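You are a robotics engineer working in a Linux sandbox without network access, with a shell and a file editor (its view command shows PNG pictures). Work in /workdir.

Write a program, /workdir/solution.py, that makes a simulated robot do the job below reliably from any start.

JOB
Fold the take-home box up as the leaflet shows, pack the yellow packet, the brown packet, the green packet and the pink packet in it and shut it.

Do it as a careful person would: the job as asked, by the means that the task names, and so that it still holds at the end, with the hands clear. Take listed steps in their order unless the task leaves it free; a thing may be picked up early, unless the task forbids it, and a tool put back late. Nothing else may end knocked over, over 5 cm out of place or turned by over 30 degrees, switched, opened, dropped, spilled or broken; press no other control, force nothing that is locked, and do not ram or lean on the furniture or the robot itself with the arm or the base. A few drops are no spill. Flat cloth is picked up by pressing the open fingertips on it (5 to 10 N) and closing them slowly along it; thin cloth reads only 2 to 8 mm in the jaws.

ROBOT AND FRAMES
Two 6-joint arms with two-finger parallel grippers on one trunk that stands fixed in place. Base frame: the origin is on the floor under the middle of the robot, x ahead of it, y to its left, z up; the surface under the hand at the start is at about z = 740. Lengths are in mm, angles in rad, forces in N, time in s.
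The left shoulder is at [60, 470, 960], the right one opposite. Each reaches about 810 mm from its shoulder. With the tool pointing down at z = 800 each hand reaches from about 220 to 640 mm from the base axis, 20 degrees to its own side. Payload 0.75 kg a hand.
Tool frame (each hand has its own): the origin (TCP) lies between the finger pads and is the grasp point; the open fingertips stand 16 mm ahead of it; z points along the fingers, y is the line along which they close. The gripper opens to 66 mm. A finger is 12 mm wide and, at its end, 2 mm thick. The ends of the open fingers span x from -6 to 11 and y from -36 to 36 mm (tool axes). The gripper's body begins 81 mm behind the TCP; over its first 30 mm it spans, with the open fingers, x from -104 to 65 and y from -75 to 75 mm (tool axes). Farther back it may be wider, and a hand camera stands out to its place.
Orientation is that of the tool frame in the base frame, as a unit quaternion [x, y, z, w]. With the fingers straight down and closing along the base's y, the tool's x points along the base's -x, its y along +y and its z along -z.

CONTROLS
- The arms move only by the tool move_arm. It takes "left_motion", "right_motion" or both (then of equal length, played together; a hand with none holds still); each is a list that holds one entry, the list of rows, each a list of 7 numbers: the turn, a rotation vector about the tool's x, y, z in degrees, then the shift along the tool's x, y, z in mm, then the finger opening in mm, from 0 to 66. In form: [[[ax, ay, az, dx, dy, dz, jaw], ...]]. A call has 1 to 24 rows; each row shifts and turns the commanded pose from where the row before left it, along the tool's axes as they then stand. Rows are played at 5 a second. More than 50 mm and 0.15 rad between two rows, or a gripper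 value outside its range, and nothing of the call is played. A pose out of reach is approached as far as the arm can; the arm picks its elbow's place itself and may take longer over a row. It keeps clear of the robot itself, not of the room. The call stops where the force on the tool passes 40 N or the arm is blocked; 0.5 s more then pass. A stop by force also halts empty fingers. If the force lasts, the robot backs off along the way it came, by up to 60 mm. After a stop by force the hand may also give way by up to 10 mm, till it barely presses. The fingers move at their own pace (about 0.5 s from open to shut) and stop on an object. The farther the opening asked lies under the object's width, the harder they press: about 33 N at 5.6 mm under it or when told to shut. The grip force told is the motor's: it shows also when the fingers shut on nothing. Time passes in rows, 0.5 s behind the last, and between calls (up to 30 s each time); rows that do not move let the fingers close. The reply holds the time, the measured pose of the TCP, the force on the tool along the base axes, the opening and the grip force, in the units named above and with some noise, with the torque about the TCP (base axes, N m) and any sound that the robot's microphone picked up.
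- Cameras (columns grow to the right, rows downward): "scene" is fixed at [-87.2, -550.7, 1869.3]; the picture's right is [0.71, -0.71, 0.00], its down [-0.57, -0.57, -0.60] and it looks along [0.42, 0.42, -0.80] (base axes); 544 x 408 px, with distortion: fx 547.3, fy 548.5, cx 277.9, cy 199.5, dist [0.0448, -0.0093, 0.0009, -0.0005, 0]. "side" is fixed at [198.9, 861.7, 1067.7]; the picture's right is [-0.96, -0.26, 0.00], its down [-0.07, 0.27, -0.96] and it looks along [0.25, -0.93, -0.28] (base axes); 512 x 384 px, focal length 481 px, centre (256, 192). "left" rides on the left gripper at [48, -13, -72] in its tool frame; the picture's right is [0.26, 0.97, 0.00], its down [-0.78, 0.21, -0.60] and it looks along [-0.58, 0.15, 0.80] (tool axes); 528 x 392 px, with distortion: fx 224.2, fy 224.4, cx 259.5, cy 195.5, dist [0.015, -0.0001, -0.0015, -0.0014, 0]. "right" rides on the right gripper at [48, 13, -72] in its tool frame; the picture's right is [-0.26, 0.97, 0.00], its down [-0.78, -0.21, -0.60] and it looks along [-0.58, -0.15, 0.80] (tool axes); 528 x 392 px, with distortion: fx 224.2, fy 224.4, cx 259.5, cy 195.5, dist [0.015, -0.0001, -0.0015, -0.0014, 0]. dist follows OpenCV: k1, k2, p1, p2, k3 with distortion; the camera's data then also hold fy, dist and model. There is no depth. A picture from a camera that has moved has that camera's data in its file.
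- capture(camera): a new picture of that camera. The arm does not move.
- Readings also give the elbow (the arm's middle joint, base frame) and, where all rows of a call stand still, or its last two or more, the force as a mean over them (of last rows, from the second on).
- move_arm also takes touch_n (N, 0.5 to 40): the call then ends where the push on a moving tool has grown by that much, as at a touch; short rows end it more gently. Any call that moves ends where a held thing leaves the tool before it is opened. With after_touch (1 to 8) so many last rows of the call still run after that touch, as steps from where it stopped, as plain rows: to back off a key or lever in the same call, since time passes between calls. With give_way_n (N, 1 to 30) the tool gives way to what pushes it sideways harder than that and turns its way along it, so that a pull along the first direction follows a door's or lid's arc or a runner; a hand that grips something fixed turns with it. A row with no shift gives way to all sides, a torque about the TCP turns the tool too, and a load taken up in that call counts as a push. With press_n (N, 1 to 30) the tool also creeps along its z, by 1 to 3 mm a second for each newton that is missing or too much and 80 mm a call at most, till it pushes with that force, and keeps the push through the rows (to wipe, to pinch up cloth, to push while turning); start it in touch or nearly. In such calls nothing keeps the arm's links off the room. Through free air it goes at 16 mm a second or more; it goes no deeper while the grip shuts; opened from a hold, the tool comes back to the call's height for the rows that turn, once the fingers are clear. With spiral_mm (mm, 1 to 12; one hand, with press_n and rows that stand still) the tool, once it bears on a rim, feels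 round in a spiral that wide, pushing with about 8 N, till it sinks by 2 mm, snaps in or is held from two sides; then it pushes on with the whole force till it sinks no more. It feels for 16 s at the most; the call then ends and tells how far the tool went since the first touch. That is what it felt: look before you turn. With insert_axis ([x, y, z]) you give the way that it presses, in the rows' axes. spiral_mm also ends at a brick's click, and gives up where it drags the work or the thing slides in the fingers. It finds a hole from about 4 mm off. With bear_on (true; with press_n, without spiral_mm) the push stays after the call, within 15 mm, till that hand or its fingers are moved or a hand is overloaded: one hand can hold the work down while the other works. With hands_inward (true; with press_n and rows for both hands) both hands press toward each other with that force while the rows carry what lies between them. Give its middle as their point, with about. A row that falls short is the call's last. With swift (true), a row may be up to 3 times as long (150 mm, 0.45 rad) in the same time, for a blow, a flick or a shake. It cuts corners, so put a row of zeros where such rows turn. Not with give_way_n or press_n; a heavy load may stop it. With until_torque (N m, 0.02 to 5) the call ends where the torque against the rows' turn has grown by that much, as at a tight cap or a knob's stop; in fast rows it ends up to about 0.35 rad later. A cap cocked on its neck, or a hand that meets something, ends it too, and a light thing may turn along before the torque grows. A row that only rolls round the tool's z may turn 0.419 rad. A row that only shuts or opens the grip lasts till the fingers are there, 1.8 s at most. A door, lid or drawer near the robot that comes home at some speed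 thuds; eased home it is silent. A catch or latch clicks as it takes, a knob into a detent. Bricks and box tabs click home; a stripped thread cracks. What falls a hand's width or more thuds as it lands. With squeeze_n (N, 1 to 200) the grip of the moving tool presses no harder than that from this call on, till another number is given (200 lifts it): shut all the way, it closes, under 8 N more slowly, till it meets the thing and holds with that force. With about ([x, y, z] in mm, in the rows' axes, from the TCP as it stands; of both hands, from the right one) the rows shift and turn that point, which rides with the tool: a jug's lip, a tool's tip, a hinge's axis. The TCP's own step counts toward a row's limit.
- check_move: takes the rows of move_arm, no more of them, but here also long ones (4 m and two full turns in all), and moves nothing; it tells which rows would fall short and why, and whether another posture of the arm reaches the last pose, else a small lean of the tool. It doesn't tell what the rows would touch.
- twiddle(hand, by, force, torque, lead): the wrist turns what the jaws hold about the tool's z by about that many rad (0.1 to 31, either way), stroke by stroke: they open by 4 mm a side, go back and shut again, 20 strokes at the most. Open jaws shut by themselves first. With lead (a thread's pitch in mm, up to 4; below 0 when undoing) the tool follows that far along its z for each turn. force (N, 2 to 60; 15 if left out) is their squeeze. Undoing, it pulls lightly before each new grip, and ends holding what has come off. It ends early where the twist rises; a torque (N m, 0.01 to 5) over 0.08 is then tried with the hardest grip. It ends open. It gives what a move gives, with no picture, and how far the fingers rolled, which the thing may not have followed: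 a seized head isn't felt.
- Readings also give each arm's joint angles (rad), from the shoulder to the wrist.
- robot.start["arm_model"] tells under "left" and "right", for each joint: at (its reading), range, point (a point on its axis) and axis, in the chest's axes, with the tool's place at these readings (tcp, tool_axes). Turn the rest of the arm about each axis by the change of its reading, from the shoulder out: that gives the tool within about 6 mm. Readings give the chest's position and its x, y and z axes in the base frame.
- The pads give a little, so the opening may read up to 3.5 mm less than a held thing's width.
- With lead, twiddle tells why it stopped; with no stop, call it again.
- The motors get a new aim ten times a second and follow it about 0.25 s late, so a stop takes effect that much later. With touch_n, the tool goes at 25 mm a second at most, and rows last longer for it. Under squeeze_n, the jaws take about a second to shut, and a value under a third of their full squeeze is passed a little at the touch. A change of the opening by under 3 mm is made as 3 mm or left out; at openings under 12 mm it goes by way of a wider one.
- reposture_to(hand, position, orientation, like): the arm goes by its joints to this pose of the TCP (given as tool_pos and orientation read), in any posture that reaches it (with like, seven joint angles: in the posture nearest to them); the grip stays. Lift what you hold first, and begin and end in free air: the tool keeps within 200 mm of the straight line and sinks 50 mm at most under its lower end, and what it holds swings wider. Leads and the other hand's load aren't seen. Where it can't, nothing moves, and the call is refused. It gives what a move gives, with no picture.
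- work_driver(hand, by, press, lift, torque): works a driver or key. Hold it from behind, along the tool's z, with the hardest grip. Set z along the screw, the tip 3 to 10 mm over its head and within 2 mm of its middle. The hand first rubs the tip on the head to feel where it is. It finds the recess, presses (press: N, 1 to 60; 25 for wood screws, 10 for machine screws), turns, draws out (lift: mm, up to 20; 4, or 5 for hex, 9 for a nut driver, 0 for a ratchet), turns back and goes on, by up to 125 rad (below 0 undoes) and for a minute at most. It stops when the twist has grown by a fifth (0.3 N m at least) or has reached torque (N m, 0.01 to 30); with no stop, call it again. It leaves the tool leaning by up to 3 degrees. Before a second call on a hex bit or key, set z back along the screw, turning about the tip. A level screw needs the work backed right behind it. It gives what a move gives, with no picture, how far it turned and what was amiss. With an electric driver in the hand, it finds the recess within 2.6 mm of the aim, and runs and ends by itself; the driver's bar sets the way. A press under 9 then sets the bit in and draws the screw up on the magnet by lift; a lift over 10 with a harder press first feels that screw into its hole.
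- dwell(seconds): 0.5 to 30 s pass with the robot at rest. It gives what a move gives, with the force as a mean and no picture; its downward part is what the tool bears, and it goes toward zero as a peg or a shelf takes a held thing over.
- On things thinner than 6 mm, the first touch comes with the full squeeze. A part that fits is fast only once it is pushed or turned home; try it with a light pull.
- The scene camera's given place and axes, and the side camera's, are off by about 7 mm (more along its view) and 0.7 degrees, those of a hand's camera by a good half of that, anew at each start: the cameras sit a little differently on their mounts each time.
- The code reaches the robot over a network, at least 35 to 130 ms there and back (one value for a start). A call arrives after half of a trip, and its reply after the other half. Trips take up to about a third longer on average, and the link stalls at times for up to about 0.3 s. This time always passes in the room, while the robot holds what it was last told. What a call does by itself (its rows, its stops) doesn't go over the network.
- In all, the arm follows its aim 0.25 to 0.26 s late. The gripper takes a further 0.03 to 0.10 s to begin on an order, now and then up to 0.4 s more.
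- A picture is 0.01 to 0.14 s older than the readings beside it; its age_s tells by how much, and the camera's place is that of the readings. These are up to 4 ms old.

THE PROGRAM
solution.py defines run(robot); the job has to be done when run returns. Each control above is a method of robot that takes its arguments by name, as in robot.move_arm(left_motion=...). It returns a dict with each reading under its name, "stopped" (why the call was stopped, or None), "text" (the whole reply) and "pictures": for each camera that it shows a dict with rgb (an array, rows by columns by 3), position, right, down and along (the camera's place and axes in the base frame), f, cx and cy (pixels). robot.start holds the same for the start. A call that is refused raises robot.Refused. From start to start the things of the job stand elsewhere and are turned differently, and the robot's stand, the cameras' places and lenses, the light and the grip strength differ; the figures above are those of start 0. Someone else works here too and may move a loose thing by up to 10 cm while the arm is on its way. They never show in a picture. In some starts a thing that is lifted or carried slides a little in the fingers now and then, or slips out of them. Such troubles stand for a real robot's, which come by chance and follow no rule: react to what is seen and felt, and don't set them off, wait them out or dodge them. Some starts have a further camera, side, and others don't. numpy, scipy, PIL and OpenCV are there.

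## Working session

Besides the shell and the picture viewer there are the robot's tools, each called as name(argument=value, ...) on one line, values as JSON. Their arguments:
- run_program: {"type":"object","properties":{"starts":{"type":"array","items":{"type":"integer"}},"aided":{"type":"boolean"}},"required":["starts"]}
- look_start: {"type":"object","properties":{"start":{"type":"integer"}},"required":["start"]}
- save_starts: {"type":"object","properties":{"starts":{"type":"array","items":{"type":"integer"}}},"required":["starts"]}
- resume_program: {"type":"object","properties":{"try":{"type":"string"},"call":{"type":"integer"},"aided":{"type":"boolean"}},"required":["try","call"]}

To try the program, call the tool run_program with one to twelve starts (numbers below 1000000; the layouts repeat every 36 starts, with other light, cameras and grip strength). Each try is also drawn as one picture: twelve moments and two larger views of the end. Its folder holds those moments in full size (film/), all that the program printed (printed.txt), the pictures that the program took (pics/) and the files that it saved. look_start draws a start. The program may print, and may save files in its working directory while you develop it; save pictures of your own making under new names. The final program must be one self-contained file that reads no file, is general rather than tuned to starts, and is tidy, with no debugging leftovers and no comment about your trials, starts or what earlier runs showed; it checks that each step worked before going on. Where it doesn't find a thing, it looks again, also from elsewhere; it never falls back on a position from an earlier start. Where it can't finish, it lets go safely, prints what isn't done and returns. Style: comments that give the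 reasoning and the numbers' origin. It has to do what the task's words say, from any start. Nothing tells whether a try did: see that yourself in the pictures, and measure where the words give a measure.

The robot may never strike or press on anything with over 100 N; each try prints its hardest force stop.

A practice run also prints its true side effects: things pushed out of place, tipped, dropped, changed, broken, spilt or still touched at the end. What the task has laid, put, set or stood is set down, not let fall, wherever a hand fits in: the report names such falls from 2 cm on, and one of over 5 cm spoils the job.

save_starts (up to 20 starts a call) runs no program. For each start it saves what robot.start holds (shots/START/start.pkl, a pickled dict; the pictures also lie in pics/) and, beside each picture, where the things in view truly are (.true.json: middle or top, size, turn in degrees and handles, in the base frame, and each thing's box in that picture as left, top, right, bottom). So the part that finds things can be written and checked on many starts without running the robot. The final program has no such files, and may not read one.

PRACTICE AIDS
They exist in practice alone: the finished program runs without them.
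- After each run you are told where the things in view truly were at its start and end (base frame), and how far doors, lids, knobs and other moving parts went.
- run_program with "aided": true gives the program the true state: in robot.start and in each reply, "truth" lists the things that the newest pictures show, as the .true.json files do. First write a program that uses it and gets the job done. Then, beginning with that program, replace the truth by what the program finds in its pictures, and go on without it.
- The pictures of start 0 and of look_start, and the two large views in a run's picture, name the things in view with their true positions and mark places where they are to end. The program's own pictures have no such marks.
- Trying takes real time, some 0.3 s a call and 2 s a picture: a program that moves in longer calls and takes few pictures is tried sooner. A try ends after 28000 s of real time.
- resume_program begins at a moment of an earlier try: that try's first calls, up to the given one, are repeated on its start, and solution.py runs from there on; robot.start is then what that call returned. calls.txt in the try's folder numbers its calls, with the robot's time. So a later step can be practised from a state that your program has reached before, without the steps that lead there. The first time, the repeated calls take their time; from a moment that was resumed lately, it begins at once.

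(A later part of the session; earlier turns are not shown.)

```bash
cd /workdir && python3 lg.py 055_start7 303 356; grep -m2 "robot's body" runs/055_start7/log.txt; grep -h SURVEY runs/052_*/log.txt | cut -c1-90; grep -c "robot's body" runs/052_*/log.txt runs/049_*/log.txt
```

```text
303 t488 shift:1822 R[2 -84 72]d[2 -1 2]F[-3 -5 1]w30  
304 t490 shift:1823 R[2 -82 32]d[2 1 2]F[1 0 0]w30  
305 t491 shift:1824 R[2 -82 32]d[2 1 2]F[2 1 6]w9  iw=100
306 t493 stand_by:1280 L[3 33 112]d[-2 1 2]F[-1 1 -2]w0  
307 t495 stand_by:1283   
308 t497 shift:1827 R[0 -82 32]d[0 1 2]F[3 4 -1]w9 T[361 -68 0] 
309 t499 shift:1828 R[0 -83 31]d[0 0 1]F[-1 -2 2]w26  iw=98
310 t500 watch:1291 R[-2 -82 73]d[-2 1 -2]F[0 -1 -3]w26  
311 t504 watch:1292 R[-2 -72 132]d[-2 2 -2]F[4 2 -2]w66  
  LOOK 314 q=0.74 [361.3 -69.0 -0.1] err[0.3 -1.0 -0.4] ns=92 wt=96(80)*
STEP call 314 t504 fold the far wing up 
315 t506 raise_flap:1649 L[-5 349 130]d[-5 -1 -2]F[-1 0 1]w66 R[1 -73 133]d[-2 2 -1]F[3 2 -3]w66  
316 t508 hold:1075 R[2 204 97]d[2 0 1]F[-5 -8 0]w0  
317 t510 hold:1076 R[0 207 18]d[0 3 0]F[-3 -5 2]w0  
318 t512 hold:1077 R[1 200 2]d[1 -4 -4]F[8 13 18]w0 T[361 -69 0] 
  LOOK 320 q=0.68 [360.9 -70.6 -0.2] err[-0.1 -1.6 -0.5] 
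321 t514 prise:1545 L[95 213 78]d[-1 -2 1]F[-4 2 2]w66 T[361 -70 0] 
322 t515 prise:1546 L[97 212 18]d[0 -3 2]F[-4 1 2]w66  
323 t517 prise:1547 L[95 217 6]d[-2 2 -1]F[-5 4 12]w65  
324 t518 prise:1556 L[93 217 5]d[4 2 0]F[13 -1 10]w66  
325 t519 prise:1557 L[89 217 6]d[0 3 0]F[17 2 12]w66 R[1 201 2]d[0 -5 -4]F[-6 7 20]w0 T[361 -71 0] 
326 t524 prise:1562 L[80 217 29]d[-2 3 1]F[17 0 1]w66  fwg=40
327 t525 prise:1571   
328 t526 prise:1572 L[100 215 44]d[1 0 -2]F[0 0 -2]w66 R[-1 201 2]d[-1 -5 -4]F[3 6 20]w0 T[361 -71 1] fwg=17
329 t527 watch:1291 L[98 215 72]d[0 0 -3]F[0 0 -3]w66  
330 t529 watch:1292 L[2 313 113]d[2 1 0]F[5 0 -2]w66  
  LOOK 332 q=0.70 [361.1 -72.7 0.2] err[0.1 -1.7 -0.5] fwg=24(17)*
STEP call 332 t529 fold the far wing up 
333 t531 bend:1598 L[94 234 68]d[-1 1 -1]F[-4 2 0]w66  
334 t533 bend:1599 L[93 231 11]d[1 -2 1]F[-5 2 3]w66 T[360 -71 1] 
335 t535 bend:1600 L[86 231 9]d[0 -2 -1]F[14 -3 3]w66 R[0 202 2]d[-1 -6 -4]F[-6 3 20]w0 T[361 -72 1] 
336 t539 bend:1604 L[56 234 20]d[-4 -4 0]F[5 -2 6]w17  fwg=145
337 t540 bend:1614 L[55 234 16]d[-3 -3 -1]F[5 -3 6]w17  fwg=154
338 t541 bend:1614 L[54 234 15]d[-3 -3 0]F[6 -4 0]w17  fwg=156
339 t544 bend:1617   
340 t545 bend:1621 L[92 236 70]d[2 -1 1]F[0 0 -3]w16 R[0 202 2]d[-2 -6 -4]F[0 1 17]w0  fwg=89
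341 t546 watch:1291 L[91 237 75]d[2 0 0]F[0 -1 -2]w16  
342 t548 watch:1292 L[5 312 114]d[5 0 0]F[4 -1 -2]w66  
  LOOK 344 q=0.72 [361.2 -73.7 0.7] err[0.2 -1.7 -0.3] fwg=86(89)
STEP call 344 t548 fold the near wing up 
345 t551 prise:1545 L[-97 214 78]d[-1 -1 2]F[1 0 2]w66  
     !! 346 None ["left hand out of reach, approached as far as the arm can: row 3 (row 3: the arm would meet the robot's body; sh
346 t553 prise:1546 L[-98 216 21]d[-1 1 6]F[0 -1 2]w66  
     GAP 347 (6.4, 'cam', 'rail', 2)
     !! 347 None ["left hand out of reach, approached as far as the arm can: row 2 (row 2: the arm would meet the robot's body; sh
347 t554 prise:1547 L[-96 218 10]d[0 3 4]F[1 2 3]w66  
     GAP 348 (5.9, 'cam', 'rail', 0)
348 t555 prise:1556 L[-82 213 15]d[7 -2 6]F[-2 2 0]w66  
     GAP 349 (2.2, 'cam', 'rail', 0)
349 t556 prise:1557 L[-70 212 18]d[19 -3 9]F[-1 1 0]w66 R[0 203 2]d[-3 -6 -4]F[8 1 22]w0 T[360 -72 1] 
     GAP 350 (6.6, 'cam', 'rail', 0)
350 t560 prise:1562 L[-61 211 43]d[21 -4 12]F[-1 0 -3]w66  
351 t562 prise:1571   
352 t563 prise:1572 L[-95 209 52]d[4 -6 7]F[2 -3 -4]w66 R[0 202 1]d[-3 -7 -5]F[-2 -2 21]w0  
353 t564 watch:1291 L[-96 210 83]d[2 -5 8]F[-1 1 -2]w66  
354 t567 watch:1292 L[5 307 124]d[5 -5 11]F[1 0 1]w66  
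  LOOK 356 q=0.76 [360.6 -73.5 0.7] err[0.6 -1.5 -0.2] 
STEP call 356 t567 fold the near wing up 
     !! 346 None ["left hand out of reach, approached as far as the arm can: row 3 (row 3: the arm would meet the robot's body; short by 5.0 mm and 0.0 rad)"]
     !! 347 None ["left hand out of reach, approached as far as the arm can: row 2 (row 2: the arm would meet the robot's body; short by 7.0 mm and 0.017 rad)"]
  SURVEY [434.9 76.7 -2.7] [0.9 -3.3 -0.0] table [205 -382] leaflet [590 102 1] {'yellow':
  SURVEY [392.8 41.1 3.7] [0.8 -2.9 -0.3] table [205 -430] leaflet [582 76 6] {'yellow': '
  SURVEY [368.2 63.2 -1.9] [3.2 5.2 0.4] table [207 -322] leaflet [648 143 1] {'yellow': '
  SURVEY [417.3 164.8 -12.1] [0.3 -2.2 -0.1] table [253 -278] leaflet [657 279 0] {'yellow
runs/052_start0/log.txt:0
runs/052_start20/log.txt:0
runs/052_start3/log.txt:0
runs/052_start7/log.txt:0
runs/049_start18/log.txt:0
runs/049_start20/log.txt:0
runs/049_start3/log.txt:2
runs/049_start9/log.txt:0
```

```bash
cd /workdir && wc -l src/* && cat b.sh && cat src/9a_table.py
```

```text
    96 src/1_base.py
   132 src/2_box.py
   168 src/3_arm.py
   302 src/4_see.py
   121 src/5_cal.py
   143 src/6_things.py
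   154 src/7_rig.py
   138 src/8_plan.py
   255 src/9a_table.py
   320 src/9b_fold.py
   271 src/9c_lid.py
  2100 total
#!/bin/bash
# dev build: sh b.sh "OVERRIDE=True,STOP='pack'"     clean build: sh b.sh clean
cd /workdir
if [ "$1" = clean ]; then cat src/*.py > solution.py; else { cat src/*.py; echo; echo "CFGTEXT = '''CFG.update(dict($1))''' "; cat dev/hook.py; } > solution.py; fi
python3 -m py_compile solution.py && echo built


# --------------------------------------------------------------------------- getting ready

# Both wrists reach all four ears only with the base's middle about here. For the lid, the box
# is then pulled to the right, so that the right hand can hold the lid down.
TRAY_PLACE, LID_PLACE = vec(378, 0), vec(378, -70)
HUB = vec(490, -230)                # open table between the packets, the leaflet and the box


class Bench(Rig):
    """The rig with what it knows of the table, and the handling of the packets."""

    def __init__(self, robot):
        super().__init__(robot)
        self.table = self.leaflet = None
        self.packets = {}           # the poses of those that lie on the table
        self.packed = {}            # and of those in the box, in its frame
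        self.carrying = None

    def stand_by(self, *arms):
        """Take hands up and aside, from where their cameras still watch the work."""
        aims = {self.left: viewing(leaning(35, 100), 380, 190, 380),
                self.right: viewing(leaning(30, -95), 420, -190, 330)}
        for arm in arms:
            self.rise(arm, 110)
        away = {arm: aims[arm] for arm in arms if norm(ROOM.world(aims[arm].tip) - arm.aim.tip) > 15}
        if away:
            self.fly(away, ROOM)

    def watch(self, arm, lean, v, distance, name=None):
        """Look at the box, with one hand over a point of its middle line; and from other
        places too, as long as the named crease stays in doubt."""
        towards = 90 if arm is self.left else -90
        for less, farther, higher in ((0, 0, 0), (15, 25, 50), (0, -35, 25)):
            aim = viewing(leaning(lean - less, towards), 0, v + farther * np.sign(towards), distance + higher)
            self.rise(arm, min(aim.tip[2], 75))
            self.fly({arm: aim})
            self.look()
            if name not in self.doubts:
                return

    def find_blank(self):
        """Search the table for the flat blank, from one place after another."""
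        for y in (200, 50, 350, -80):
            self.fly({self.left: viewing(across(0, 0), 420, y, 400),
                      self.right: viewing(leaning(20, -90), 470, -300, 370)}, ROOM)
            views = self.capture('scene', 'left', 'right')
            for view in views[:2]:
                box = Box(430, y - 70, 0)
                search_place(box, view, 198, 48)
                self.cameras.places = [box.pose.copy()]
                if self.cameras.add(box, copy.copy(view), 2):
                    self.cameras.sightings.clear()
                    self.box = box
                    return views
        raise GiveUp("the flat box wasn't found")

    def calibrate(self, pairs, slack, views=()):
        """Sight the blank from pairs of aims (left, right), and solve for the calibration."""
        views = list(views)
        for left, right in pairs:
            aims = {arm: aim for arm, aim in ((self.left, left), (self.right, right)) if aim}
            self.fly(aims, ROOM)
            views += self.capture(*(arm.name for arm in aims))
        views += self.capture('scene')
        fitted = [view.camera for view in views if self.cameras.add(self.box, view, slack)]
        for arm in (self.left, self.right):
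            if fitted.count(arm.name) < 2:
                raise Trouble(f"the {arm.name} hand's camera didn't see the flat box well")
            if arm.name not in self.cameras.corners:
                self.cameras.find_fingertips([view for view in views if view.camera == arm.name])
        self.box.pose = self.cameras.solve()
        for view in views:
            self.cameras.locate(view)
        return views

    def survey(self):
        """Find the blank, calibrate on it, and find the table's edges, the leaflet and the packets."""
        views = self.find_blank()
        x, y = min(self.box.pose[0], 450), self.box.pose[1]
        views = self.calibrate(
            [(viewing(leaning(30, 100), x, y + 90, 310), viewing(across(0, 5), 430, min(y - 200, -150), 360)),
             (viewing(across(-15, 12), x, y + 140, 290), viewing(leaning(35, -100), x, y - 70, 310)),
             (viewing(leaning(10, 70), x, y + 200, 300), viewing(across(18, 12), x, y - 80, 290))], 11, views)
        self.table = find_table(views, self.box)
        self.leaflet = find_leaflet(views, self.box)
        self.spot_packets(views)

    def spot_packets(self, views):
        for colour in COLOURS:
            if colour not in self.packed:
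                pose, share = find_packet(colour, views)
                if share > 0.4:
                    self.packets[colour] = pose

    def fitting(self, place, edge):
        """The place nearest to this one at which the near flap can be prised up: a fingertip that
        comes down just beyond the table's edge would catch on the table instead of the card."""
        xs = sorted(place[0] + np.arange(-24, 25, 2), key=lambda x: abs(x - place[0] - 0.1))
        return vec(next(x for x in xs if not -19 < self.table[0] - (x - edge) < 10), place[1], 0)

    def obstacles(self, colour=None):
        others = [packet_surface(pose) for c, pose in self.packets.items() if c != colour]
        return np.vstack([leaflet_points(self.leaflet, range(0, 300, 15), 30), box_rims(self.box), *others])

    def travel(self, goal):
        """Take the right hand to an aim in the room, by way of the hub if things stand between."""
        arm, obstacles = self.right, self.obstacles(self.carrying)
        tall = obstacles[obstacles[:, 2] > min(arm.aim.tip[2], goal.tip[2]) - 18]

        def gap(aim):
            swept = np.linalg.norm((tall - aim.tip)[:, :2], axis=1).min() - 70 if self.carrying else 99
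            return min(hand_gap(aim, obstacles), swept)

        path = arm.swing(goal)
        if min(map(gap, path)) < min(15, gap(arm.aim) - 2, gap(goal) - 2):
            hub = vec(*HUB, max(arm.aim.tip[2], goal.tip[2]))
            self.play({arm: arm.line(arm.aim, arm.aim._replace(tip=hub), 40)}, still=0)
            self.play({arm: arm.swing(goal._replace(tip=hub))}, still=0)
            path = arm.line(arm.aim, goal, 40)
        self.play({arm: path}, learn=True)

    def seek_packet(self, colour):
        """Look for a packet all over the table."""
        self.packets.pop(colour, None)
        self.stand_by(self.left, self.right)
        for aim in (None, viewing(leaning(20, -90), 450, -300, 370), viewing(across(0, 15), 560, -150, 370),
                    viewing(leaning(30, -130), 540, -20, 340), viewing(across(0, 0), 330, -200, 370)):
            if aim:
                self.fly({self.right: aim}, ROOM)
            self.spot_packets(self.capture('right', 'left', 'scene'))
            if colour in self.packets:
                return
        raise GiveUp(f"the {colour} packet wasn't found")

    def carry(self, colour, choose, floor=0.0):
        """Pick a packet up and set it down. choose(pose) plans that: it gives the grasp and the
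        aims for taking and for putting, or None. Returns whether there was such a plan."""
        arm = self.right
        # The packet is looked at from nearer and nearer, since it may be moved meanwhile.
        heights = [120, 50]
        for _ in range(6):
            plan = choose(self.packets[colour])
            if not plan:
                return False
            grasp, take, put = plan
            if not heights:
                break
            back = -take.axes[:, 2] * (heights[0] - 50)
            self.rise(arm, 63 if norm((take.tip - arm.aim.tip)[:2]) < 60 else 110)
            self.travel(take._replace(tip=take.tip + UP * 50 + back, jaw=OPEN))
            pose, share = find_packet(colour, self.capture('right'), self.packets[colour])
            if share < 0.4:
                self.seek_packet(colour)
                heights = [120, 50]
                continue
            moved = norm((pose - self.packets[colour])[:2]) + abs(wrap(pose[2] - self.packets[colour][2], 180))
            self.packets[colour] = pose
            heights = heights[1:] if moved < 15 else [120, 50]
        else:
            raise Trouble(f"the {colour} packet doesn't keep still")
        self.travel(take._replace(tip=take.tip + UP * 30))
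        self.play({arm: arm.line(arm.aim, take, 12)})
        # 5 N hold the 16 g packet safely and stay under what dents or cracks food.
        self.play({arm: [take._replace(jaw=0.0)]}, still=5, squeeze_n=5)
        self.carrying = colour
        self.check_grip()
        # Just high enough to pass over other packets or, once it stands, over the tray's wall.
        height = 70 if self.box['front wall'] > 5 else 50
        self.rise(arm, height)
        self.check_grip()
        self.travel(put._replace(tip=vec(*put.tip[:2], TABLE + height), jaw=0.0))
        self.check_grip()
        put = self.allow_for_slip(colour, grasp, put._replace(jaw=0.0))
        self.play({arm: arm.line(arm.aim, put._replace(tip=put.tip + UP * 30), 20)}, learn=True)
        self.play({arm: arm.line(arm.aim, put._replace(tip=put.tip + UP), 8)})
        self.check_grip()
        self.let_go()
        self.packets[colour] = vec(*put.tip[:2], heading(put.axes[:, 1]) + 90)
        return True

    def check_grip(self):
        if not 22 < self.right.width < 42:
            raise Trouble(f'the {self.carrying} packet is not in the hand')

    def allow_for_slip(self, colour, grasp, put):
        """The aim that sets the packet down as planned, from how it now sits in the fingers."""
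        view, = self.capture('right')
        tip, axes = self.right.pose()
        level = axes @ leaning(grasp.lean, 0).T

        def shape(slip):
            along, up, pitch = slip
            return (PACKET @ turn(V, pitch).T + vec(along - grasp.offset, 0, up - 1)) @ level.T + tip

        slip, share = fit_outline(shape, NONE, vec(4, 3, 4), [Outline(view, packet_votes(view, colour))])
        self.slip = slip, share
        return put

    def let_go(self):
        """Open just enough to free the packet, as its neighbours may lie close, and lift the hand."""
        arm = self.right
        self.play({arm: [arm.aim._replace(jaw=min(arm.width + 7, OPEN))]}, still=3, squeeze_n=200)
        self.carrying = None
        self.rise(arm, 80)

    def park(self, colour, shapes):
        """Move a packet to a place from which it can be packed, outside the given shapes."""
        others = [pose for c, pose in self.packets.items() if c != colour]
        places = parking_places(shapes, others, self.table, self.leaflet, self.packets[colour],
                                self.right.pivot[0])

        def choose(pose):
            obstacles = self.obstacles(colour)
            takes = ways_to_take(self.right, pose, obstacles)
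            for place, (grasp, take) in itertools.product(places[:120:3], takes):
                put = way_to_put(self.right, grasp, place, obstacles)
                if put:
                    return grasp, take, put
            return None

        self.stand_by(self.left)
        if not self.carry(colour, choose):
            raise Trouble(f'no way to move the {colour} packet aside')

    def drag(self, goal):
        """Slide the flat blank under two fingertips: they grip card (0.55) better than it grips
        the table (0.45). They press near its centre of weight, hard enough to turn it too."""
        arm, force = self.left, 15.0
        self.stand_by(self.right)
        self.rise(arm, 110)
        self.fly({arm: Aim(vec(0, 75, 120), across(0, 18), OPEN)})
        self.look()
        self.hold(arm, 0, 75, across(0, 18), force, OPEN)
        arm.holding = False
        start, spot, path = self.box.pose, self.box.local(arm.aim.tip), [arm.aim]
        count = int(max(norm((goal - start)[:2]), 3 * abs(goal - start)[2]) / 7) + 2
        for t in np.arange(1, count + 1) / count:
            place = Place(*(start + (goal - start) * t))
            pull = 0.45 * force * (place.world(spot) - path[-1].tip) / max(norm(place.world(spot) - path[-1].tip), 3)
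            path.append(Aim(place.world(spot), place.axes @ across(0, 18), OPEN, pull - UP * force))
        self.box.pose = goal.copy()
        self.play({arm: path[1:]}, still=2)
        self.rise(arm, 140)
        self.look()

    def fine_calibration(self):
        """Sight the blank once more from close by, with the wrists turned as in the work."""
        x, y = self.box.pose[:2]
        self.cameras.places.append(self.box.pose.copy())
        self.rise(self.right, 110)
        self.calibrate([(viewing(across(-12, 15), x, y + 230, 210), viewing(leaning(35, -90), x, y - 20, 200)),
                        (viewing(leaning(5, 45), x, y + 170, 220), viewing(across(12, 10), x, y - 70, 200)),
                        (viewing(leaning(30, 90), x, y + 80, 200), viewing(leaning(5, -40), x, y - 140, 230))], 2)
```

```bash
cd /workdir && cat src/9b_fold.py
```

```text
# ------------------------------------------------------------------------------------- folding
# A crease springs back to about 0.57 of the farthest that it was bent, once that was held for
# some seconds; so each is bent well past its place.

SET = 0.57
# For each short flap: the angles at which it may rest, and how hard it resists at its edge (N).
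# The lid's flap has to stay short of square: springing against the front wall, it holds the lid.
Flap = namedtuple('Flap', 'low best high resistance')
FLAPS = {'far side': Flap(83, 89, 96, 6.0), 'near side': Flap(83, 89, 96, 6.0),
         'far wing': Flap(84, 89, 100, 6.0), 'near wing': Flap(84, 89, 100, 6.0),
         'flap': Flap(48, 57, 67, 6.0)}
Hinge = namedtuple('Hinge', 'point out length')


class Folder(Bench):
    def __init__(self, robot):
        super().__init__(robot)
        self.farthest = {}
        self.locked = False

    def reached(self, arm, hinge):
        """The angle of a flap that the outer finger is pushing, from where that finger is."""
        axes = self.box.axes.T @ arm.pose()[1]
        tip = self.tip(arm) + finger(axes, hinge.out, arm.width) - hinge.point
        return heading([tip @ hinge.out, tip[2]]) + np.degrees(MID / np.hypot(tip @ hinge.out, tip[2]))

    def prise(self, arm, holder, hinge, axes, press, lift, top):
        """Lift a flap off the table. No finger fits under it, so the inner face of one presses on
        its edge, towards the crease, and takes it up by friction; slowly at first, or it slips."""
        point, out, length = hinge
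        offset = finger(axes, out, OPEN, corner=True)
        start = point + out * length - UP * MID - offset
        self.rise(arm, 70)
        self.fly({arm: Aim(start + out * 8 + UP * 70, axes, OPEN)})
        self.go(arm, start + out * 8 + UP * 10, step=25, learn=True)
        self.go(arm, Aim(start + out * 8, push=-UP * 6), step=5)
        felt = UP * np.clip(self.tip(arm)[2] - start[2], -4, 4)      # where the table is

        def at(angle, force):
            along, ahead = arc(out, UP, angle)
            return Aim(point + along * length - ahead * MID - offset + felt,
                       push=ahead * force - along * np.interp(angle, [8, 18], [14, press]))

        arm.lifting = True
        self.go(arm, Aim(start + felt, push=-out * 6 - UP * 4), step=3, still=0)
        self.play({arm: self.path(arm, *[Aim(start + felt, push=-out * f - UP * 4) for f in (10, 15)]),
                   holder: self.braced(holder, out * 0.55 * press, 2)})
        arm.lifting = False
        shares = [0, 0.012, 0.024, 0.05, 0.07, 0.11, 0.14, 0.19, 0.24, 0.33, 0.43, 0.52, 0.62, 0.71, 0.81, 0.9]
        forces = lift * np.interp(shares, [0, 0.012, 0.024, 0.05, 0.24, 0.52], [-0.3, 0, 0, 0.2, 0.7, 1])
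        self.go(arm, *[at(top * share, force) for share, force in zip(shares, forces)], still=0)
        for _ in range(4):
            tip = self.tip(arm) + offset - felt - point
            radius = np.hypot(tip @ out, tip[2])
            angle = heading([tip @ out, tip[2]]) + np.degrees(MID / length)
            if angle > top - 4 or radius < length - 10:         # there, or slipped off
                break
            lift += min(2, 0.15 * (top - angle))
            self.go(arm, at(top, lift), still=0)
        self.wait(1)
        self.play({arm: self.path(arm, self.box.local(arm.aim.tip) + out * 12, start + out * 10 + UP * 40),
                   holder: self.braced(holder, NONE)}, still=0)

    def bend(self, arm, holder, hinge, axes, now, top, resistance):
        """Get a finger behind a lifted flap and push it over to `top`; returns how far it went."""
        point, out, length = hinge
        tilt = np.degrees(np.arcsin(-np.sign(axes[:, 1] @ out) * axes[2, 1])) + 4    # of the inner face
        face = arc(UP, out, tilt)[0]
        first = np.clip(now - 5, 12, 40) if now < 45 else now - 22

        def at(angle, extra=0.0):
            # First the flap's edge rides on the finger's face, then the fingertip on the flap.
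            along, ahead = arc(out, UP, angle)
            steep = angle >= 90 - tilt
            lap = np.interp(angle, [50, 80], [min(length * np.sin(np.radians(first)) - 3, 12), 9])
            jaw = np.interp(angle, [40, 90], [OPEN, 16])
            if now < 45:
                force = resistance * length / (length - lap * steep) * np.clip((angle - first) / 18, 0, 1)
                inward = np.interp(angle, [30, 65], [8, 0])
            else:           # a crease that is already bent is soft up to where it was
                force, inward = resistance * np.clip((angle - now) / (now / SET - now), 0, 1), 0
            tip = point + along * length - ahead * MID - (along if steep else face) * lap
            return Aim(tip - finger(axes, out, jaw, angle < 50), axes, jaw, ahead * (force + extra) - along * inward)

        start = at(first)._replace(push=NONE)
        self.rise(arm, 70)
        self.fly({arm: start._replace(tip=start.tip + out * 9 + UP * 60)})
        self.go(arm, start.tip + out * 7, step=15, learn=True)
        self.play({arm: self.path(arm, start._replace(push=-out * 2 * (now < 45)), at(first), step=4),
                   holder: self.braced(holder, out * 5, 4)}, still=0)
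        slowly = first + vec(2, 5, 9, 14, 20, 27, 34, 41)
        angles = np.r_[slowly, np.arange(slowly[-1] + 13, top - 26, 14), top - 22, top - 16]
        self.go(arm, *[at(angle) for angle in angles if angle <= top - 16])
        # The rest by feel, since the soft arm is either behind or ahead of its aim.
        aim, extra, angle = top - 16, 0.0, self.reached(arm, hinge)
        gain = 0.1
        for _ in range(9):
            lack = top - angle
            if lack < 2.5:
                break
            extra += min(5, gain * lack) * (aim >= top)
            aim = min(aim + 0.8 * lack, top)
            self.go(arm, at(aim, extra))
            angle = self.reached(arm, hinge)
            gain = min(0.8, gain * 2) if top - angle > 0.5 * lack else gain
        self.wait(2)
        angle = self.reached(arm, hinge)
        offset = finger(axes, out, 16)
        back = [point + arc(out, UP, a)[0] * (length - 2) - offset for a in np.linspace(top, min(85, SET * top), 4)]
        self.play({arm: self.path(arm, *back, back[-1] + out * 8 + UP * 35), holder: self.braced(holder, NONE)},
                  still=0)
        return angle

    def unbend(self, arm, hinge, axes, now, rest):
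        """Push a flap that stands too far in outwards. Coming back from q it rests at 1.37 q + 9."""
        point, out, length = hinge

        def at(angle):
            along, ahead = arc(out, UP, angle)
            return Aim(point + along * (length - 9) + ahead * MID - finger(axes, -out, 30), axes, 30,
                       -ahead * np.interp(now - angle, [0, 35], [0, 3]))

        start, last = at(max(now, 90) + 20), (rest - 9) / 1.37
        self.rise(arm, 70)
        self.fly({arm: start._replace(tip=start.tip + UP * 50)})
        self.go(arm, start, step=20, learn=True)
        self.go(arm, *[at(angle) for angle in np.linspace(now, last, 6)])
        self.wait(2)
        self.go(arm, at(now), start, still=0)

    def raise_flap(self, name):
        """Take a side, a wing or the lid's flap a stage nearer to its angle."""
        left, right, flap, panel = self.left, self.right, FLAPS[name], PANELS[name]
        side = name.endswith('side')
        spot, over = ((5, -5), 20) if side else ((0, 200), 240)
        if not right.holding:
            self.rise(left, 75)
            self.fly({left: viewing(leaning(40, 90), 0, over + 30, 250)})
        if self.hold(right, *spot, leaning(35, -85) if side else leaning(36, -92), 20):
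            self.look()
        now = self.box[name]
        # The push goes through the holding fingertips, or the box would turn about them; the
        # hands then pass each other by a finger's breadth.
        u, v = self.tip(right)[:2] + [0, 17 if now < 10 else 35]
        if name == 'flap':
            point, axes = vec(u, *panel.crease[1:]), across(-12, 15)
        else:
            s = panel.out[0]
            point, axes = vec(panel.crease[0], v, MID), turn(V, 7 * s) @ leaning(30 if s > 0 else 15, 90)
        hinge = Hinge(point, panel.out, panel.length)
        if now < 10:
            self.expect(name, 16, 0, 40)
            self.prise(left, right, hinge, axes, *((14, 5.5) if side else (15, 6.2)), 44)
        elif now < flap.low:
            self.expect(name, flap.best, 10, 115)
            for ear in ('front ear', 'back ear') if side else ():
                ear = name.replace('side', ear)
                self.expect(ear, self.box[ear] or -38, -60, 110)    # the table bends it back
            top = flap.best / SET
            if now > 45:
                top = min(self.farthest.get(name, now / SET) + (flap.best - now) / SET, 168)
            self.farthest[name] = self.bend(left, right, hinge, axes, now, top, flap.resistance)
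        else:
            self.expect(name, flap.best, 30, 125)
            self.unbend(left, hinge, axes, now, flap.best)
        self.watch(left, 40, over, 230, name)

    def fold_ear(self, name):
        """Pinch an ear from above and swing it in about its crease. Pushing wouldn't do, as the
        side that carries it is softer than it is."""
        front = 'front' in name
        arm, holder = (self.right, self.left) if front else (self.left, self.right)
        view = arm, 30, -112 if front else 112, 235, name
        if front and not holder.holding:
            self.stand_by(arm)
        if self.hold(holder, 0, *((45, leaning(33, 90)) if front else (-50, leaning(35, -90))), 12) or name in self.doubts:
            self.watch(*view)
        side = PANELS[PANELS[name].parent]
        up, inward = arc(side.out, UP, 88)
        foot = vec(side.crease[0], *PANELS[name].crease[1:])

        def at(angle, sign):
            along, ahead = arc(PANELS[name].out, inward, angle)
            return Aim(foot + up * 27 + along * 36, np.c_[np.cross(sign * ahead, -up), sign * ahead, -up])

        # Of the two ways round for the jaws, take the one that keeps the wrist off its stops.
        # Even so it can't follow an ear that is bent far back: the shutting jaws bring that in.
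        now = self.box[name]
        angles = np.linspace(max(now, -15), 150, 12)
        sign = min((1, -1), key=lambda s: abs(arm.posture(self.to_room(at(angles.mean(), s), arm.aim))[0][5]))
        start = at(angles[0], sign)._replace(tip=at((now + angles[0]) / 2, sign).tip)
        self.expect(name, 85, -60, 115)
        self.rise(arm, 80)
        self.fly({arm: start._replace(tip=start.tip + UP * 55, jaw=56 if angles[0] < 50 else 36)})
        self.go(arm, start, step=15, learn=True)
        self.go(arm, at(angles[0], sign)._replace(jaw=0), still=3)
        if arm.width > 0.5:
            self.go(arm, *[at(angle, sign) for angle in angles[1:]])
            self.wait(2.5)
            self.go(arm, *[at(angle, sign) for angle in np.linspace(150, 98, 5)[1:]], still=0)
        self.play({arm: [arm.aim._replace(jaw=24)]}, still=2)
        self.watch(*view)

    def front_edge(self):
        """From the front's lowest crease to the middle of its free edge."""
        edge = self.box.outlines()[NAMES.index('inner wall')][2:].mean(0)
        return self.box.local(edge) - PANELS['front wall'].crease

    def rolled(self):
        return self.box['wall top'] + self.box['inner wall']

    def fold_front(self):
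        """Take the front a stage on: off the table, up, or over the ears and home."""
        left, right = self.left, self.right
        if not left.holding:
            self.stand_by(right)
        if self.hold(left, 0, 38, leaning(33, 90), 19 if self.box['front wall'] < 30 else 12):
            self.watch(right, 30, -90, 220, 'front wall')
        wall, rolled, edge = self.box['front wall'], self.rolled(), self.front_edge()
        hinge = Hinge(PANELS['front wall'].crease, -V, norm(edge))
        if wall < 30:
            self.expect('front wall', 2 if edge[2] < 8 else 45, 0, 75)
            self.expect('inner wall', 8, -3, 30)
            self.box['wall top'] = 8
            if edge[2] < 8:     # pressed on its edge, the front curls at its two weak creases
                self.prise(right, left, Hinge(PANELS['wall top'].crease, -V, 46.6), across(8, 8), 9, 3.5, 52)
            else:
                self.raise_front(hinge)
        else:
            self.clicks = 0
            self.expect('front wall', 89, 25, 95)
            self.expect('inner wall', 90, 0, 100)
            self.box['wall top'] = 90
            if wall < 80 or rolled < 160:
                self.roll_front(hinge, wall, rolled)
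            self.lock_front()
        self.watch(right, 30, -90 if wall < 30 else -55, 220, 'front wall')
        self.locked = self.clicks >= 2 and self.box['front wall'] > 80

    def raise_front(self, hinge):
        (point, out, length), axes = hinge, across(14, 15)
        offset, aims = finger(axes, out, OPEN), []
        for angle in range(10, 105, 12):
            (along, ahead), face = arc(out, UP, angle), arc(out, UP, max(angle, 72))[0]
            aims.append(Aim(point + along * length - ahead * MID - face * np.interp(angle, [10, 60], [11, 20]) - offset,
                            push=ahead * 3 - along * max(0, (60 - angle) / 12)))
        self.fly({self.right: Aim(point + out * (length + 9) + UP * 60 - offset, axes, OPEN)})
        self.go(self.right, point + out * (length + 7) + UP * 4 - offset, step=15, learn=True)
        self.go(self.right, *aims, still=8)
        self.go(self.right, aims[-1].tip + UP * 25 + out * 5, still=0)

    def roll_front(self, hinge, wall, rolled):
        """Stand the front up against the ears and roll its upper part down behind them: the inner
        finger turns it over while the outer one keeps the wall upright."""
        arm, (point, out, length), axes = self.right, hinge, across(42)
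        # The inner wall's angle from flat, the hand's lean, and the opening that keeps the outer
        # finger at the wall.
        stages = [(90, 42, 43), (105, 42, 43), (120, 42, 43), (135, 42, 43), (150, 36, 46), (165, 28, 45),
                  (180, 20, 42), (195, 14, 39), (210, 8, 35), (225, 4, 31)]
        if rolled < 55:     # still straight enough for the inner finger to push it up near its edge
            jaw, side, radius, first = 43, V, length - 11, wall - 15
        else:               # it passes under the inner finger while the outer one pushes the wall
            jaw, side, radius, first, stages = OPEN, out, 35, wall - 25, stages[4:]
        aims = []
        for angle in np.linspace(first, 90, 6):
            along, ahead = arc(out, UP, angle)
            aims.append(Aim(point + along * radius - ahead * 3 - finger(axes, side, jaw), axes, jaw,
                            ahead * (3 if side is V else 6) * (angle > wall)))
        self.fly({arm: aims[0]._replace(tip=vec(0, aims[0].tip[1] - 15, 105))})
        self.go(arm, aims[0].tip - V * 5, learn=True)
        self.go(arm, *aims[1:])
        aims = []
        for angle, lean, jaw in stages:
            along, ahead = arc(out, UP, angle)
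            crease = point + UP * 43.1 + out * MID + arc(out, UP, min(angle, 180))[0] * 6.7
            aims.append(Aim(crease + along * 29 - ahead * 2.5 - finger(across(lean), V, jaw), across(lean), jaw,
                            vec(0, np.interp(angle, [90, 120, 150, 180], [3, 3.5, 2, 0]), 8 * ahead[2])))
        if rolled >= 55:    # the jaws are quicker than the arm, and mustn't shove the box
            self.go(arm, self.box.local(arm.aim.tip) + out * 4, aims[0], step=3)
        for part in filter(None, (aims[:-6], aims[-6:-3], aims[-3:])):
            self.go(arm, *part)
        # Pinched low, the inner wall comes in until its tabs stand on the base by the slots.
        self.go(arm, Aim(vec(0, -72, 11), across(0), 36), step=4, still=2)
        for jaw in (26, 20, 14, 8, 0):
            self.slide(arm, Aim(vec(0, -88 + max(jaw, 10) / 2, 11), jaw=jaw), still=2)

    def lock_front(self):
        """Pinch the double wall lightly and slide the fingers down it till both tabs click."""
        arm, wall = self.right, -83
        self.press(self.left, 6)
        if self.tip(arm)[2] > 40:
            self.fly({arm: Aim(vec(0, wall + 4, 70), across(0), 36)})
        self.go(arm, Aim(vec(0, wall, 22), across(0), 24), step=10)
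        self.go(arm, Aim(vec(0, wall, 22), jaw=0), still=4, squeeze_n=12)
        for height, force in ((20, 4), (18, 8), (16, 10), (14, 12), (12, 14), (10, 16)):
            self.slide(arm, Aim(vec(0, wall, height), push=-UP * force))
            if self.clicks >= 2:
                break
        self.slide(arm, Aim(self.tip(arm)))
        self.go(arm, Aim(self.tip(arm), jaw=25), still=2, squeeze_n=200)
        self.rise(arm, 62)
        if self.clicks:
            # A press on the wall's top seats the tabs fully.
            self.go(arm, Aim(vec(0, -81, 62), across(0), 0), still=2)
            self.go(arm, vec(0, -81, 48), Aim(vec(0, -81, 46), push=-UP * 18), step=5, still=2)

    def shift(self, goal):
        """Slide the tray by its front wall."""
        arm, grip = self.right, vec(0, -83, 30)
        self.rise(arm, 70)
        self.fly({arm: Aim(grip + UP * 40, across(0, 12), 30)})
        self.go(arm, grip, step=20, learn=True)
        self.go(arm, Aim(grip, jaw=0), still=2)
        self.stand_by(self.left)
        self.box.pose = goal.copy()
        self.go(arm, Aim(grip, across(0, 12)), step=15, still=2)
        self.go(arm, Aim(grip, jaw=26), still=2)
        self.watch(arm, 30, -20, 240)
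```

```bash
cd /workdir && cat src/9c_lid.py
```

```text
# ----------------------------------------------------------------------- the lid and the packing

BACK = PANELS['back wall'].crease
WALL, LID = PANELS['back wall'].length, PANELS['lid'].length
PACKING_U = (57, 19, -19, -57)        # four 30 mm packets side by side, with room for the fingertips


def lid_front(swing):
    """With back wall and lid swung by this much in all (the wall goes first): the middle of the
    lid's front crease, the way along the lid to it, and the way that it moves."""
    along, ahead = arc(V, UP, swing)
    return BACK + arc(V, UP, min(swing, 90))[0] * WALL + along * LID, along, ahead


def behind_lid(swing, lap=35):
    """The left hand's shut fingers behind the lid, reaching `lap` mm past its front crease."""
    (front, _, ahead), axes = lid_front(swing), leaning(42, 90)
    along, normal = arc(V, UP, max(62, swing))
    tip = front - ahead * MID - along * lap - normal * TIP_HALF * abs(axes[:, 0] @ normal)
    return Aim(tip, axes, 0, ahead * (1.4 if swing < 90 else 2))


def astride(gape, flap, lean, force=0.0):
    """The right hand over the lid's front crease, one finger on the lid and one on the flap."""
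    front, _, down = lid_front(180 - gape)
    along, inward = arc(V, UP, 180 - gape + flap)
    low, closing = front + along * 22 - inward * MID, arc(V, UP, lean)[0]
    jaw = (front - down * MID - low) @ down / (closing @ down)
    return Aim(low + closing * jaw / 2, across(lean), jaw, inward * force + down * 1.5)


class Packer(Folder):
    def __init__(self, robot):
        super().__init__(robot)
        self.shut = False

    def swing(self):
        return self.box['back wall'] + self.box['lid']

    def raise_lid(self):
        """Lift lid and back wall by the flap until a finger fits behind, then push them upright."""
        left, right = self.left, self.right
        self.rise(left, 110)
        if self.hold(right, 0, 0, leaning(35, -90), 14):
            self.watch(left, 30, 240, 240)
        swing, flap = self.swing(), self.box['flap']
        self.expect('back wall', 19 if swing < 12 else 40, 0, 70)
        self.expect('lid', 1 if swing < 12 else 5, -8, 30)
        self.expect('flap', flap, 30, 100)
        if swing < 12:
            def at(angle):
                along, ahead = arc(V, UP, angle)
                lean = min(angle + flap - 88, 8)    # more would be out of the wrist's reach
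                return Aim(BACK + along * (WALL + LID) + arc(V, UP, 90 + lean)[0] * 20, across(lean),
                           push=ahead * 1.3 * (angle > swing))

            start = at(swing)
            self.fly({left: start._replace(tip=start.tip - start.axes[:, 2] * 60, jaw=44)})
            self.go(left, start, step=20, learn=True)
            self.go(left, start._replace(jaw=0), still=2)
            self.go(left, *[at(angle) for angle in np.linspace(swing, 62, 12)[1:]])
            self.wait(1.5)
            self.go(left, *[at(angle) for angle in (51, 40, 30)], still=0)
            self.go(left, at(30)._replace(jaw=40), still=2)
            self.go(left, at(30).tip - at(30).axes[:, 2] * 45, still=0)
        else:
            self.get_behind_lid(swing)
            self.go(left, *[behind_lid(angle) for angle in np.arange(swing + 2, 111, 6)], behind_lid(110))
            self.wait(2)
            self.go(left, *[behind_lid(angle)._replace(push=NONE) for angle in (95, 80, 70, 60, 50, 42)], still=0)
            self.go(left, behind_lid(42).tip + V * 60, behind_lid(42).tip + V * 75 + UP * 110, still=0)
        self.watch(left, 35, 220, 340)

    def get_behind_lid(self, swing):
        aim = behind_lid(swing)._replace(push=NONE)
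        self.fly({self.left: aim._replace(tip=vec(0, aim.tip[1] + 75, max(aim.tip[2] + 70, self.tip(self.left)[2] - 40)))})
        self.go(self.left, aim.tip + V * 55 + UP * 5, aim.tip + V * 10 - UP * 6, step=30, learn=True)

    def pack(self, colour):
        """Lay a packet in the next free slot, and see that it lies there."""
        self.stand_by(self.left)
        if self.right.holding:
            self.watch(self.right, 25, 0, 240)
        if colour not in self.packets:
            self.seek_packet(colour)
        slot = vec(*self.box.world(vec(PACKING_U[COLOURS.index(colour)], 5, 0))[:2], self.box.pose[2] + 90)

        def choose(pose):
            obstacles = self.obstacles(colour)
            for grasp, take in ways_to_take(self.right, pose, obstacles, plain=True):
                put = way_to_put(self.right, grasp, slot, obstacles, CARD)
                if put:
                    return grasp, take, put
            return None

        if self.carry(colour, choose, CARD):
            self.watch(self.right, 25, 0, 240)
            self.count_packed()
        else:               # too far off or too awkward to go straight in
            self.park(colour, [rectangle(self.box, -125, 125, -115, 300)])

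    def count_packed(self):
        """Note which packets the latest views show inside the tray."""
        views = [view for view in self.views if view.camera == 'right']
        self.packed = {}
        for colour in COLOURS:
            pose, share = find_packet(colour, views, self.box.pose, CARD)
            if share > 0.4 and (abs(self.box.local(packet_points(pose))[:, :2]) < [95, 90]).all():
                self.packed[colour] = vec(*self.box.local(vec(*pose[:2], TABLE))[:2], pose[2] - self.box.pose[2])
                self.packets.pop(colour, None)

    def shut_lid(self):
        """The left hand swings the lid over; the right one tucks the flap in behind the front
        wall and presses the lid home. One hand always keeps the light box from sliding away."""
        left, right = self.left, self.right
        swing, flap = self.swing(), self.box['flap']
        grip = vec(91.5, -40, 35)
        self.rise(right, 95)
        self.fly({right: Aim(grip + UP * 60, leaning(42, -90), 24)})
        self.go(right, grip, step=20, learn=True)
        self.go(right, Aim(grip, jaw=0), still=2)
        self.go(right, Aim(grip, push=-UP * 10))
        right.holding = True
        self.expect('back wall', 88, 30, 100)
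        self.expect('lid', 67, 0, 100)
        self.get_behind_lid(swing)
        # Towards the end the fingers slide back on the lid, to leave its front to the other hand.
        self.go(left, *[behind_lid(angle, np.interp(angle, [120, 125, 144], [35, 48, 78]))
                        for angle in np.r_[np.arange(swing + 8, 121, 10), 125, 131, 138, 144] if angle > swing])
        right.holding = False
        self.go(right, Aim(grip, jaw=14))
        self.go(right, grip + vec(0, -20, 22), grip + vec(0, -90, 45), still=0)
        self.go(left, behind_lid(150, 84), behind_lid(155, 88))
        self.watch(right, 45, -60, 230)
        if self.box['lid'] < 50:
            raise Trouble("the lid didn't fold over")
        flap = self.box['flap']
        start = astride(24, flap, 12)
        self.fly({right: start._replace(tip=start.tip - start.axes[:, 2] * 50 - V * 20, push=NONE)})
        self.go(right, start.tip - start.axes[:, 2] * 15, learn=True)
        self.go(right, start, astride(20, flap, 15), step=8)
        # The left fingertips go down behind the back wall as a stop.
        self.go(left, self.box.local(left.aim.tip) + vec(0, 20, 25), Aim(vec(0, 110, 80), leaning(14, 90), 40), still=0)
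        self.go(left, vec(0, 99, 12), step=20, learn=True)
        self.go(left, vec(0, 95, 1), Aim(vec(0, 95, 0), push=-UP * 20), step=5)
        left.holding = True
        self.expect('back wall', 88, 30, 100)
        self.expect('lid', 92, 0, 105)
        self.play({right: self.path(right, *[astride(20 - 3 * t, flap + (100 - flap) * t, 15 + 18 * t, 7.5 * t)
                                            for t in np.arange(1, 7) / 6]),
                   left: self.braced(left, -V * 6, 6)}, still=2)
        for gape in (15, 13, 11, 9):
            self.go(right, astride(gape, 100, 35, 7.5))
        end = astride(9, 100, 35)
        self.go(right, Aim(end.tip - V * 4, jaw=end.jaw + 8, push=-UP * 2))
        self.go(right, end.tip + vec(0, -10, 25), Aim(vec(0, -66, 95), across(25), 0), still=0)
        self.go(right, vec(0, -66, 47), Aim(vec(0, -66, 46), push=-UP * 10), step=6, still=3)
        pressed = self.tip(right)[2]
        self.rise(right, 100)
        self.rise(left, 110)
        self.watch(right, 45, -40, 250)
        self.shut = pressed < 51 and self.swing() > 175


# ------------------------------------------------------------------------------------- the job

class Job(Packer):
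    def __init__(self, robot):
        super().__init__(robot)
        self.tries = Counter()
        self.finely_calibrated = False

    def lies_at(self, goal, edge):
        """Whether the box is near enough to a place, with its near flap's edge fit to prise."""
        off = self.box.pose - goal
        catch = -14 < self.table[0] - (self.box.pose[0] - edge) < 5
        return abs(off[0]) < 12 and abs(off[1]) < 14 and abs(off[2]) < 5 and not catch

    def next_step(self):
        """The first thing that the latest look shows to be undone: its name and how to do it."""
        box = self.box
        if self.table is None:
            return 'find the things', self.survey
        if not self.locked:
            goal = self.fitting(TRAY_PLACE, 135)
            if not self.finely_calibrated:
                shapes = work_space(box.pose, goal)
                for colour in sorted(self.packets, key=lambda c: self.packets[c][1]):
                    if Plan(shapes).room(self.packets[colour])[0] < 0:
                        return f'move the {colour} packet aside', lambda: self.park(colour, shapes)
                if not self.lies_at(goal, 135):
                    return 'slide the box into reach', lambda: self.drag(goal)
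                return 'calibrate the arms', self.get_set
            if box['front wall'] < 5:
                for name in ('far side', 'near side'):
                    if not FLAPS[name].low <= box[name] <= FLAPS[name].high and box[name.replace('side', 'back ear')] < 60:
                        return f'fold the {name} up', lambda: self.raise_flap(name)
                for name in ('far back ear', 'near back ear', 'far front ear', 'near front ear'):
                    if box[name] < 76:
                        return f'fold the {name} in', lambda: self.fold_ear(name)
            return 'fold the front wall', self.fold_front
        if self.swing() < 5:
            for name in ('far wing', 'near wing', 'flap'):
                if not FLAPS[name].low <= box[name] <= FLAPS[name].high:
                    goal = self.fitting(LID_PLACE, 121)
                    if not self.lies_at(goal, 121):
                        return 'slide the tray into reach', lambda: self.shift(goal)
                    return f'fold the {name} up', lambda: self.raise_flap(name)
        if self.swing() < 32:
            return 'raise the lid', self.raise_lid
        for colour in COLOURS:
            if colour not in self.packed:
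                return f'pack the {colour} packet', lambda: self.pack(colour)
        if not self.shut:
            return 'shut the lid', self.shut_lid
        return None

    def get_set(self):
        self.fine_calibration()
        self.finely_calibrated = True

    def withdraw(self):
        """Let go of everything, setting a packet down first, and take the hands out of the way."""
        for _ in range(3):
            try:
                if self.carrying and self.right.width > 22:
                    arm = self.right
                    self.play({arm: arm.line(arm.aim, arm.aim._replace(tip=vec(*arm.aim.tip[:2], TABLE + 15)), 10)})
                    self.let_go()
                self.carrying = None
                # A hand that pins the box goes last, so that the other one doesn't drag it along.
                worker, holder = sorted((self.left, self.right), key=lambda arm: arm.holding)
                if holder.holding:
                    self.play({holder: [holder.aim._replace(push=-UP * 10)]})
                for arm in (worker, holder):
                    arm.holding = False
                    slack = arm.aim._replace(push=NONE, jaw=max(arm.jaw, arm.width + 10 * (arm.width > 1)))
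                    self.play({arm: [slack]}, still=2, squeeze_n=200)
                    if arm.aim.tip[2] < TABLE + 200:
                        self.play({arm: arm.line(slack, slack._replace(tip=slack.tip - slack.axes[:, 2] * 50), 25)})
                        self.rise(arm, 110)
                self.stand_by(self.left, self.right)
                return
            except Trouble as trouble:
                print('While withdrawing:', trouble)

    def work(self):
        while step := self.next_step():
            name, action = step
            self.tries[name] += 1
            if self.tries[name] > 8:
                raise GiveUp(f'could not {name}')
            try:
                action()
            except Trouble as trouble:
                print(f'Trouble when trying to {name}: {trouble}')
                self.withdraw()
                if self.table:
                    self.look()


def run(robot):
    job = Job(robot)
    try:
        job.work()
        print('The box is folded, packed and shut.')
    except (GiveUp, Trouble, robot.Refused) as reason:
        print(f'Not done: {reason}.')
    job.withdraw()
```

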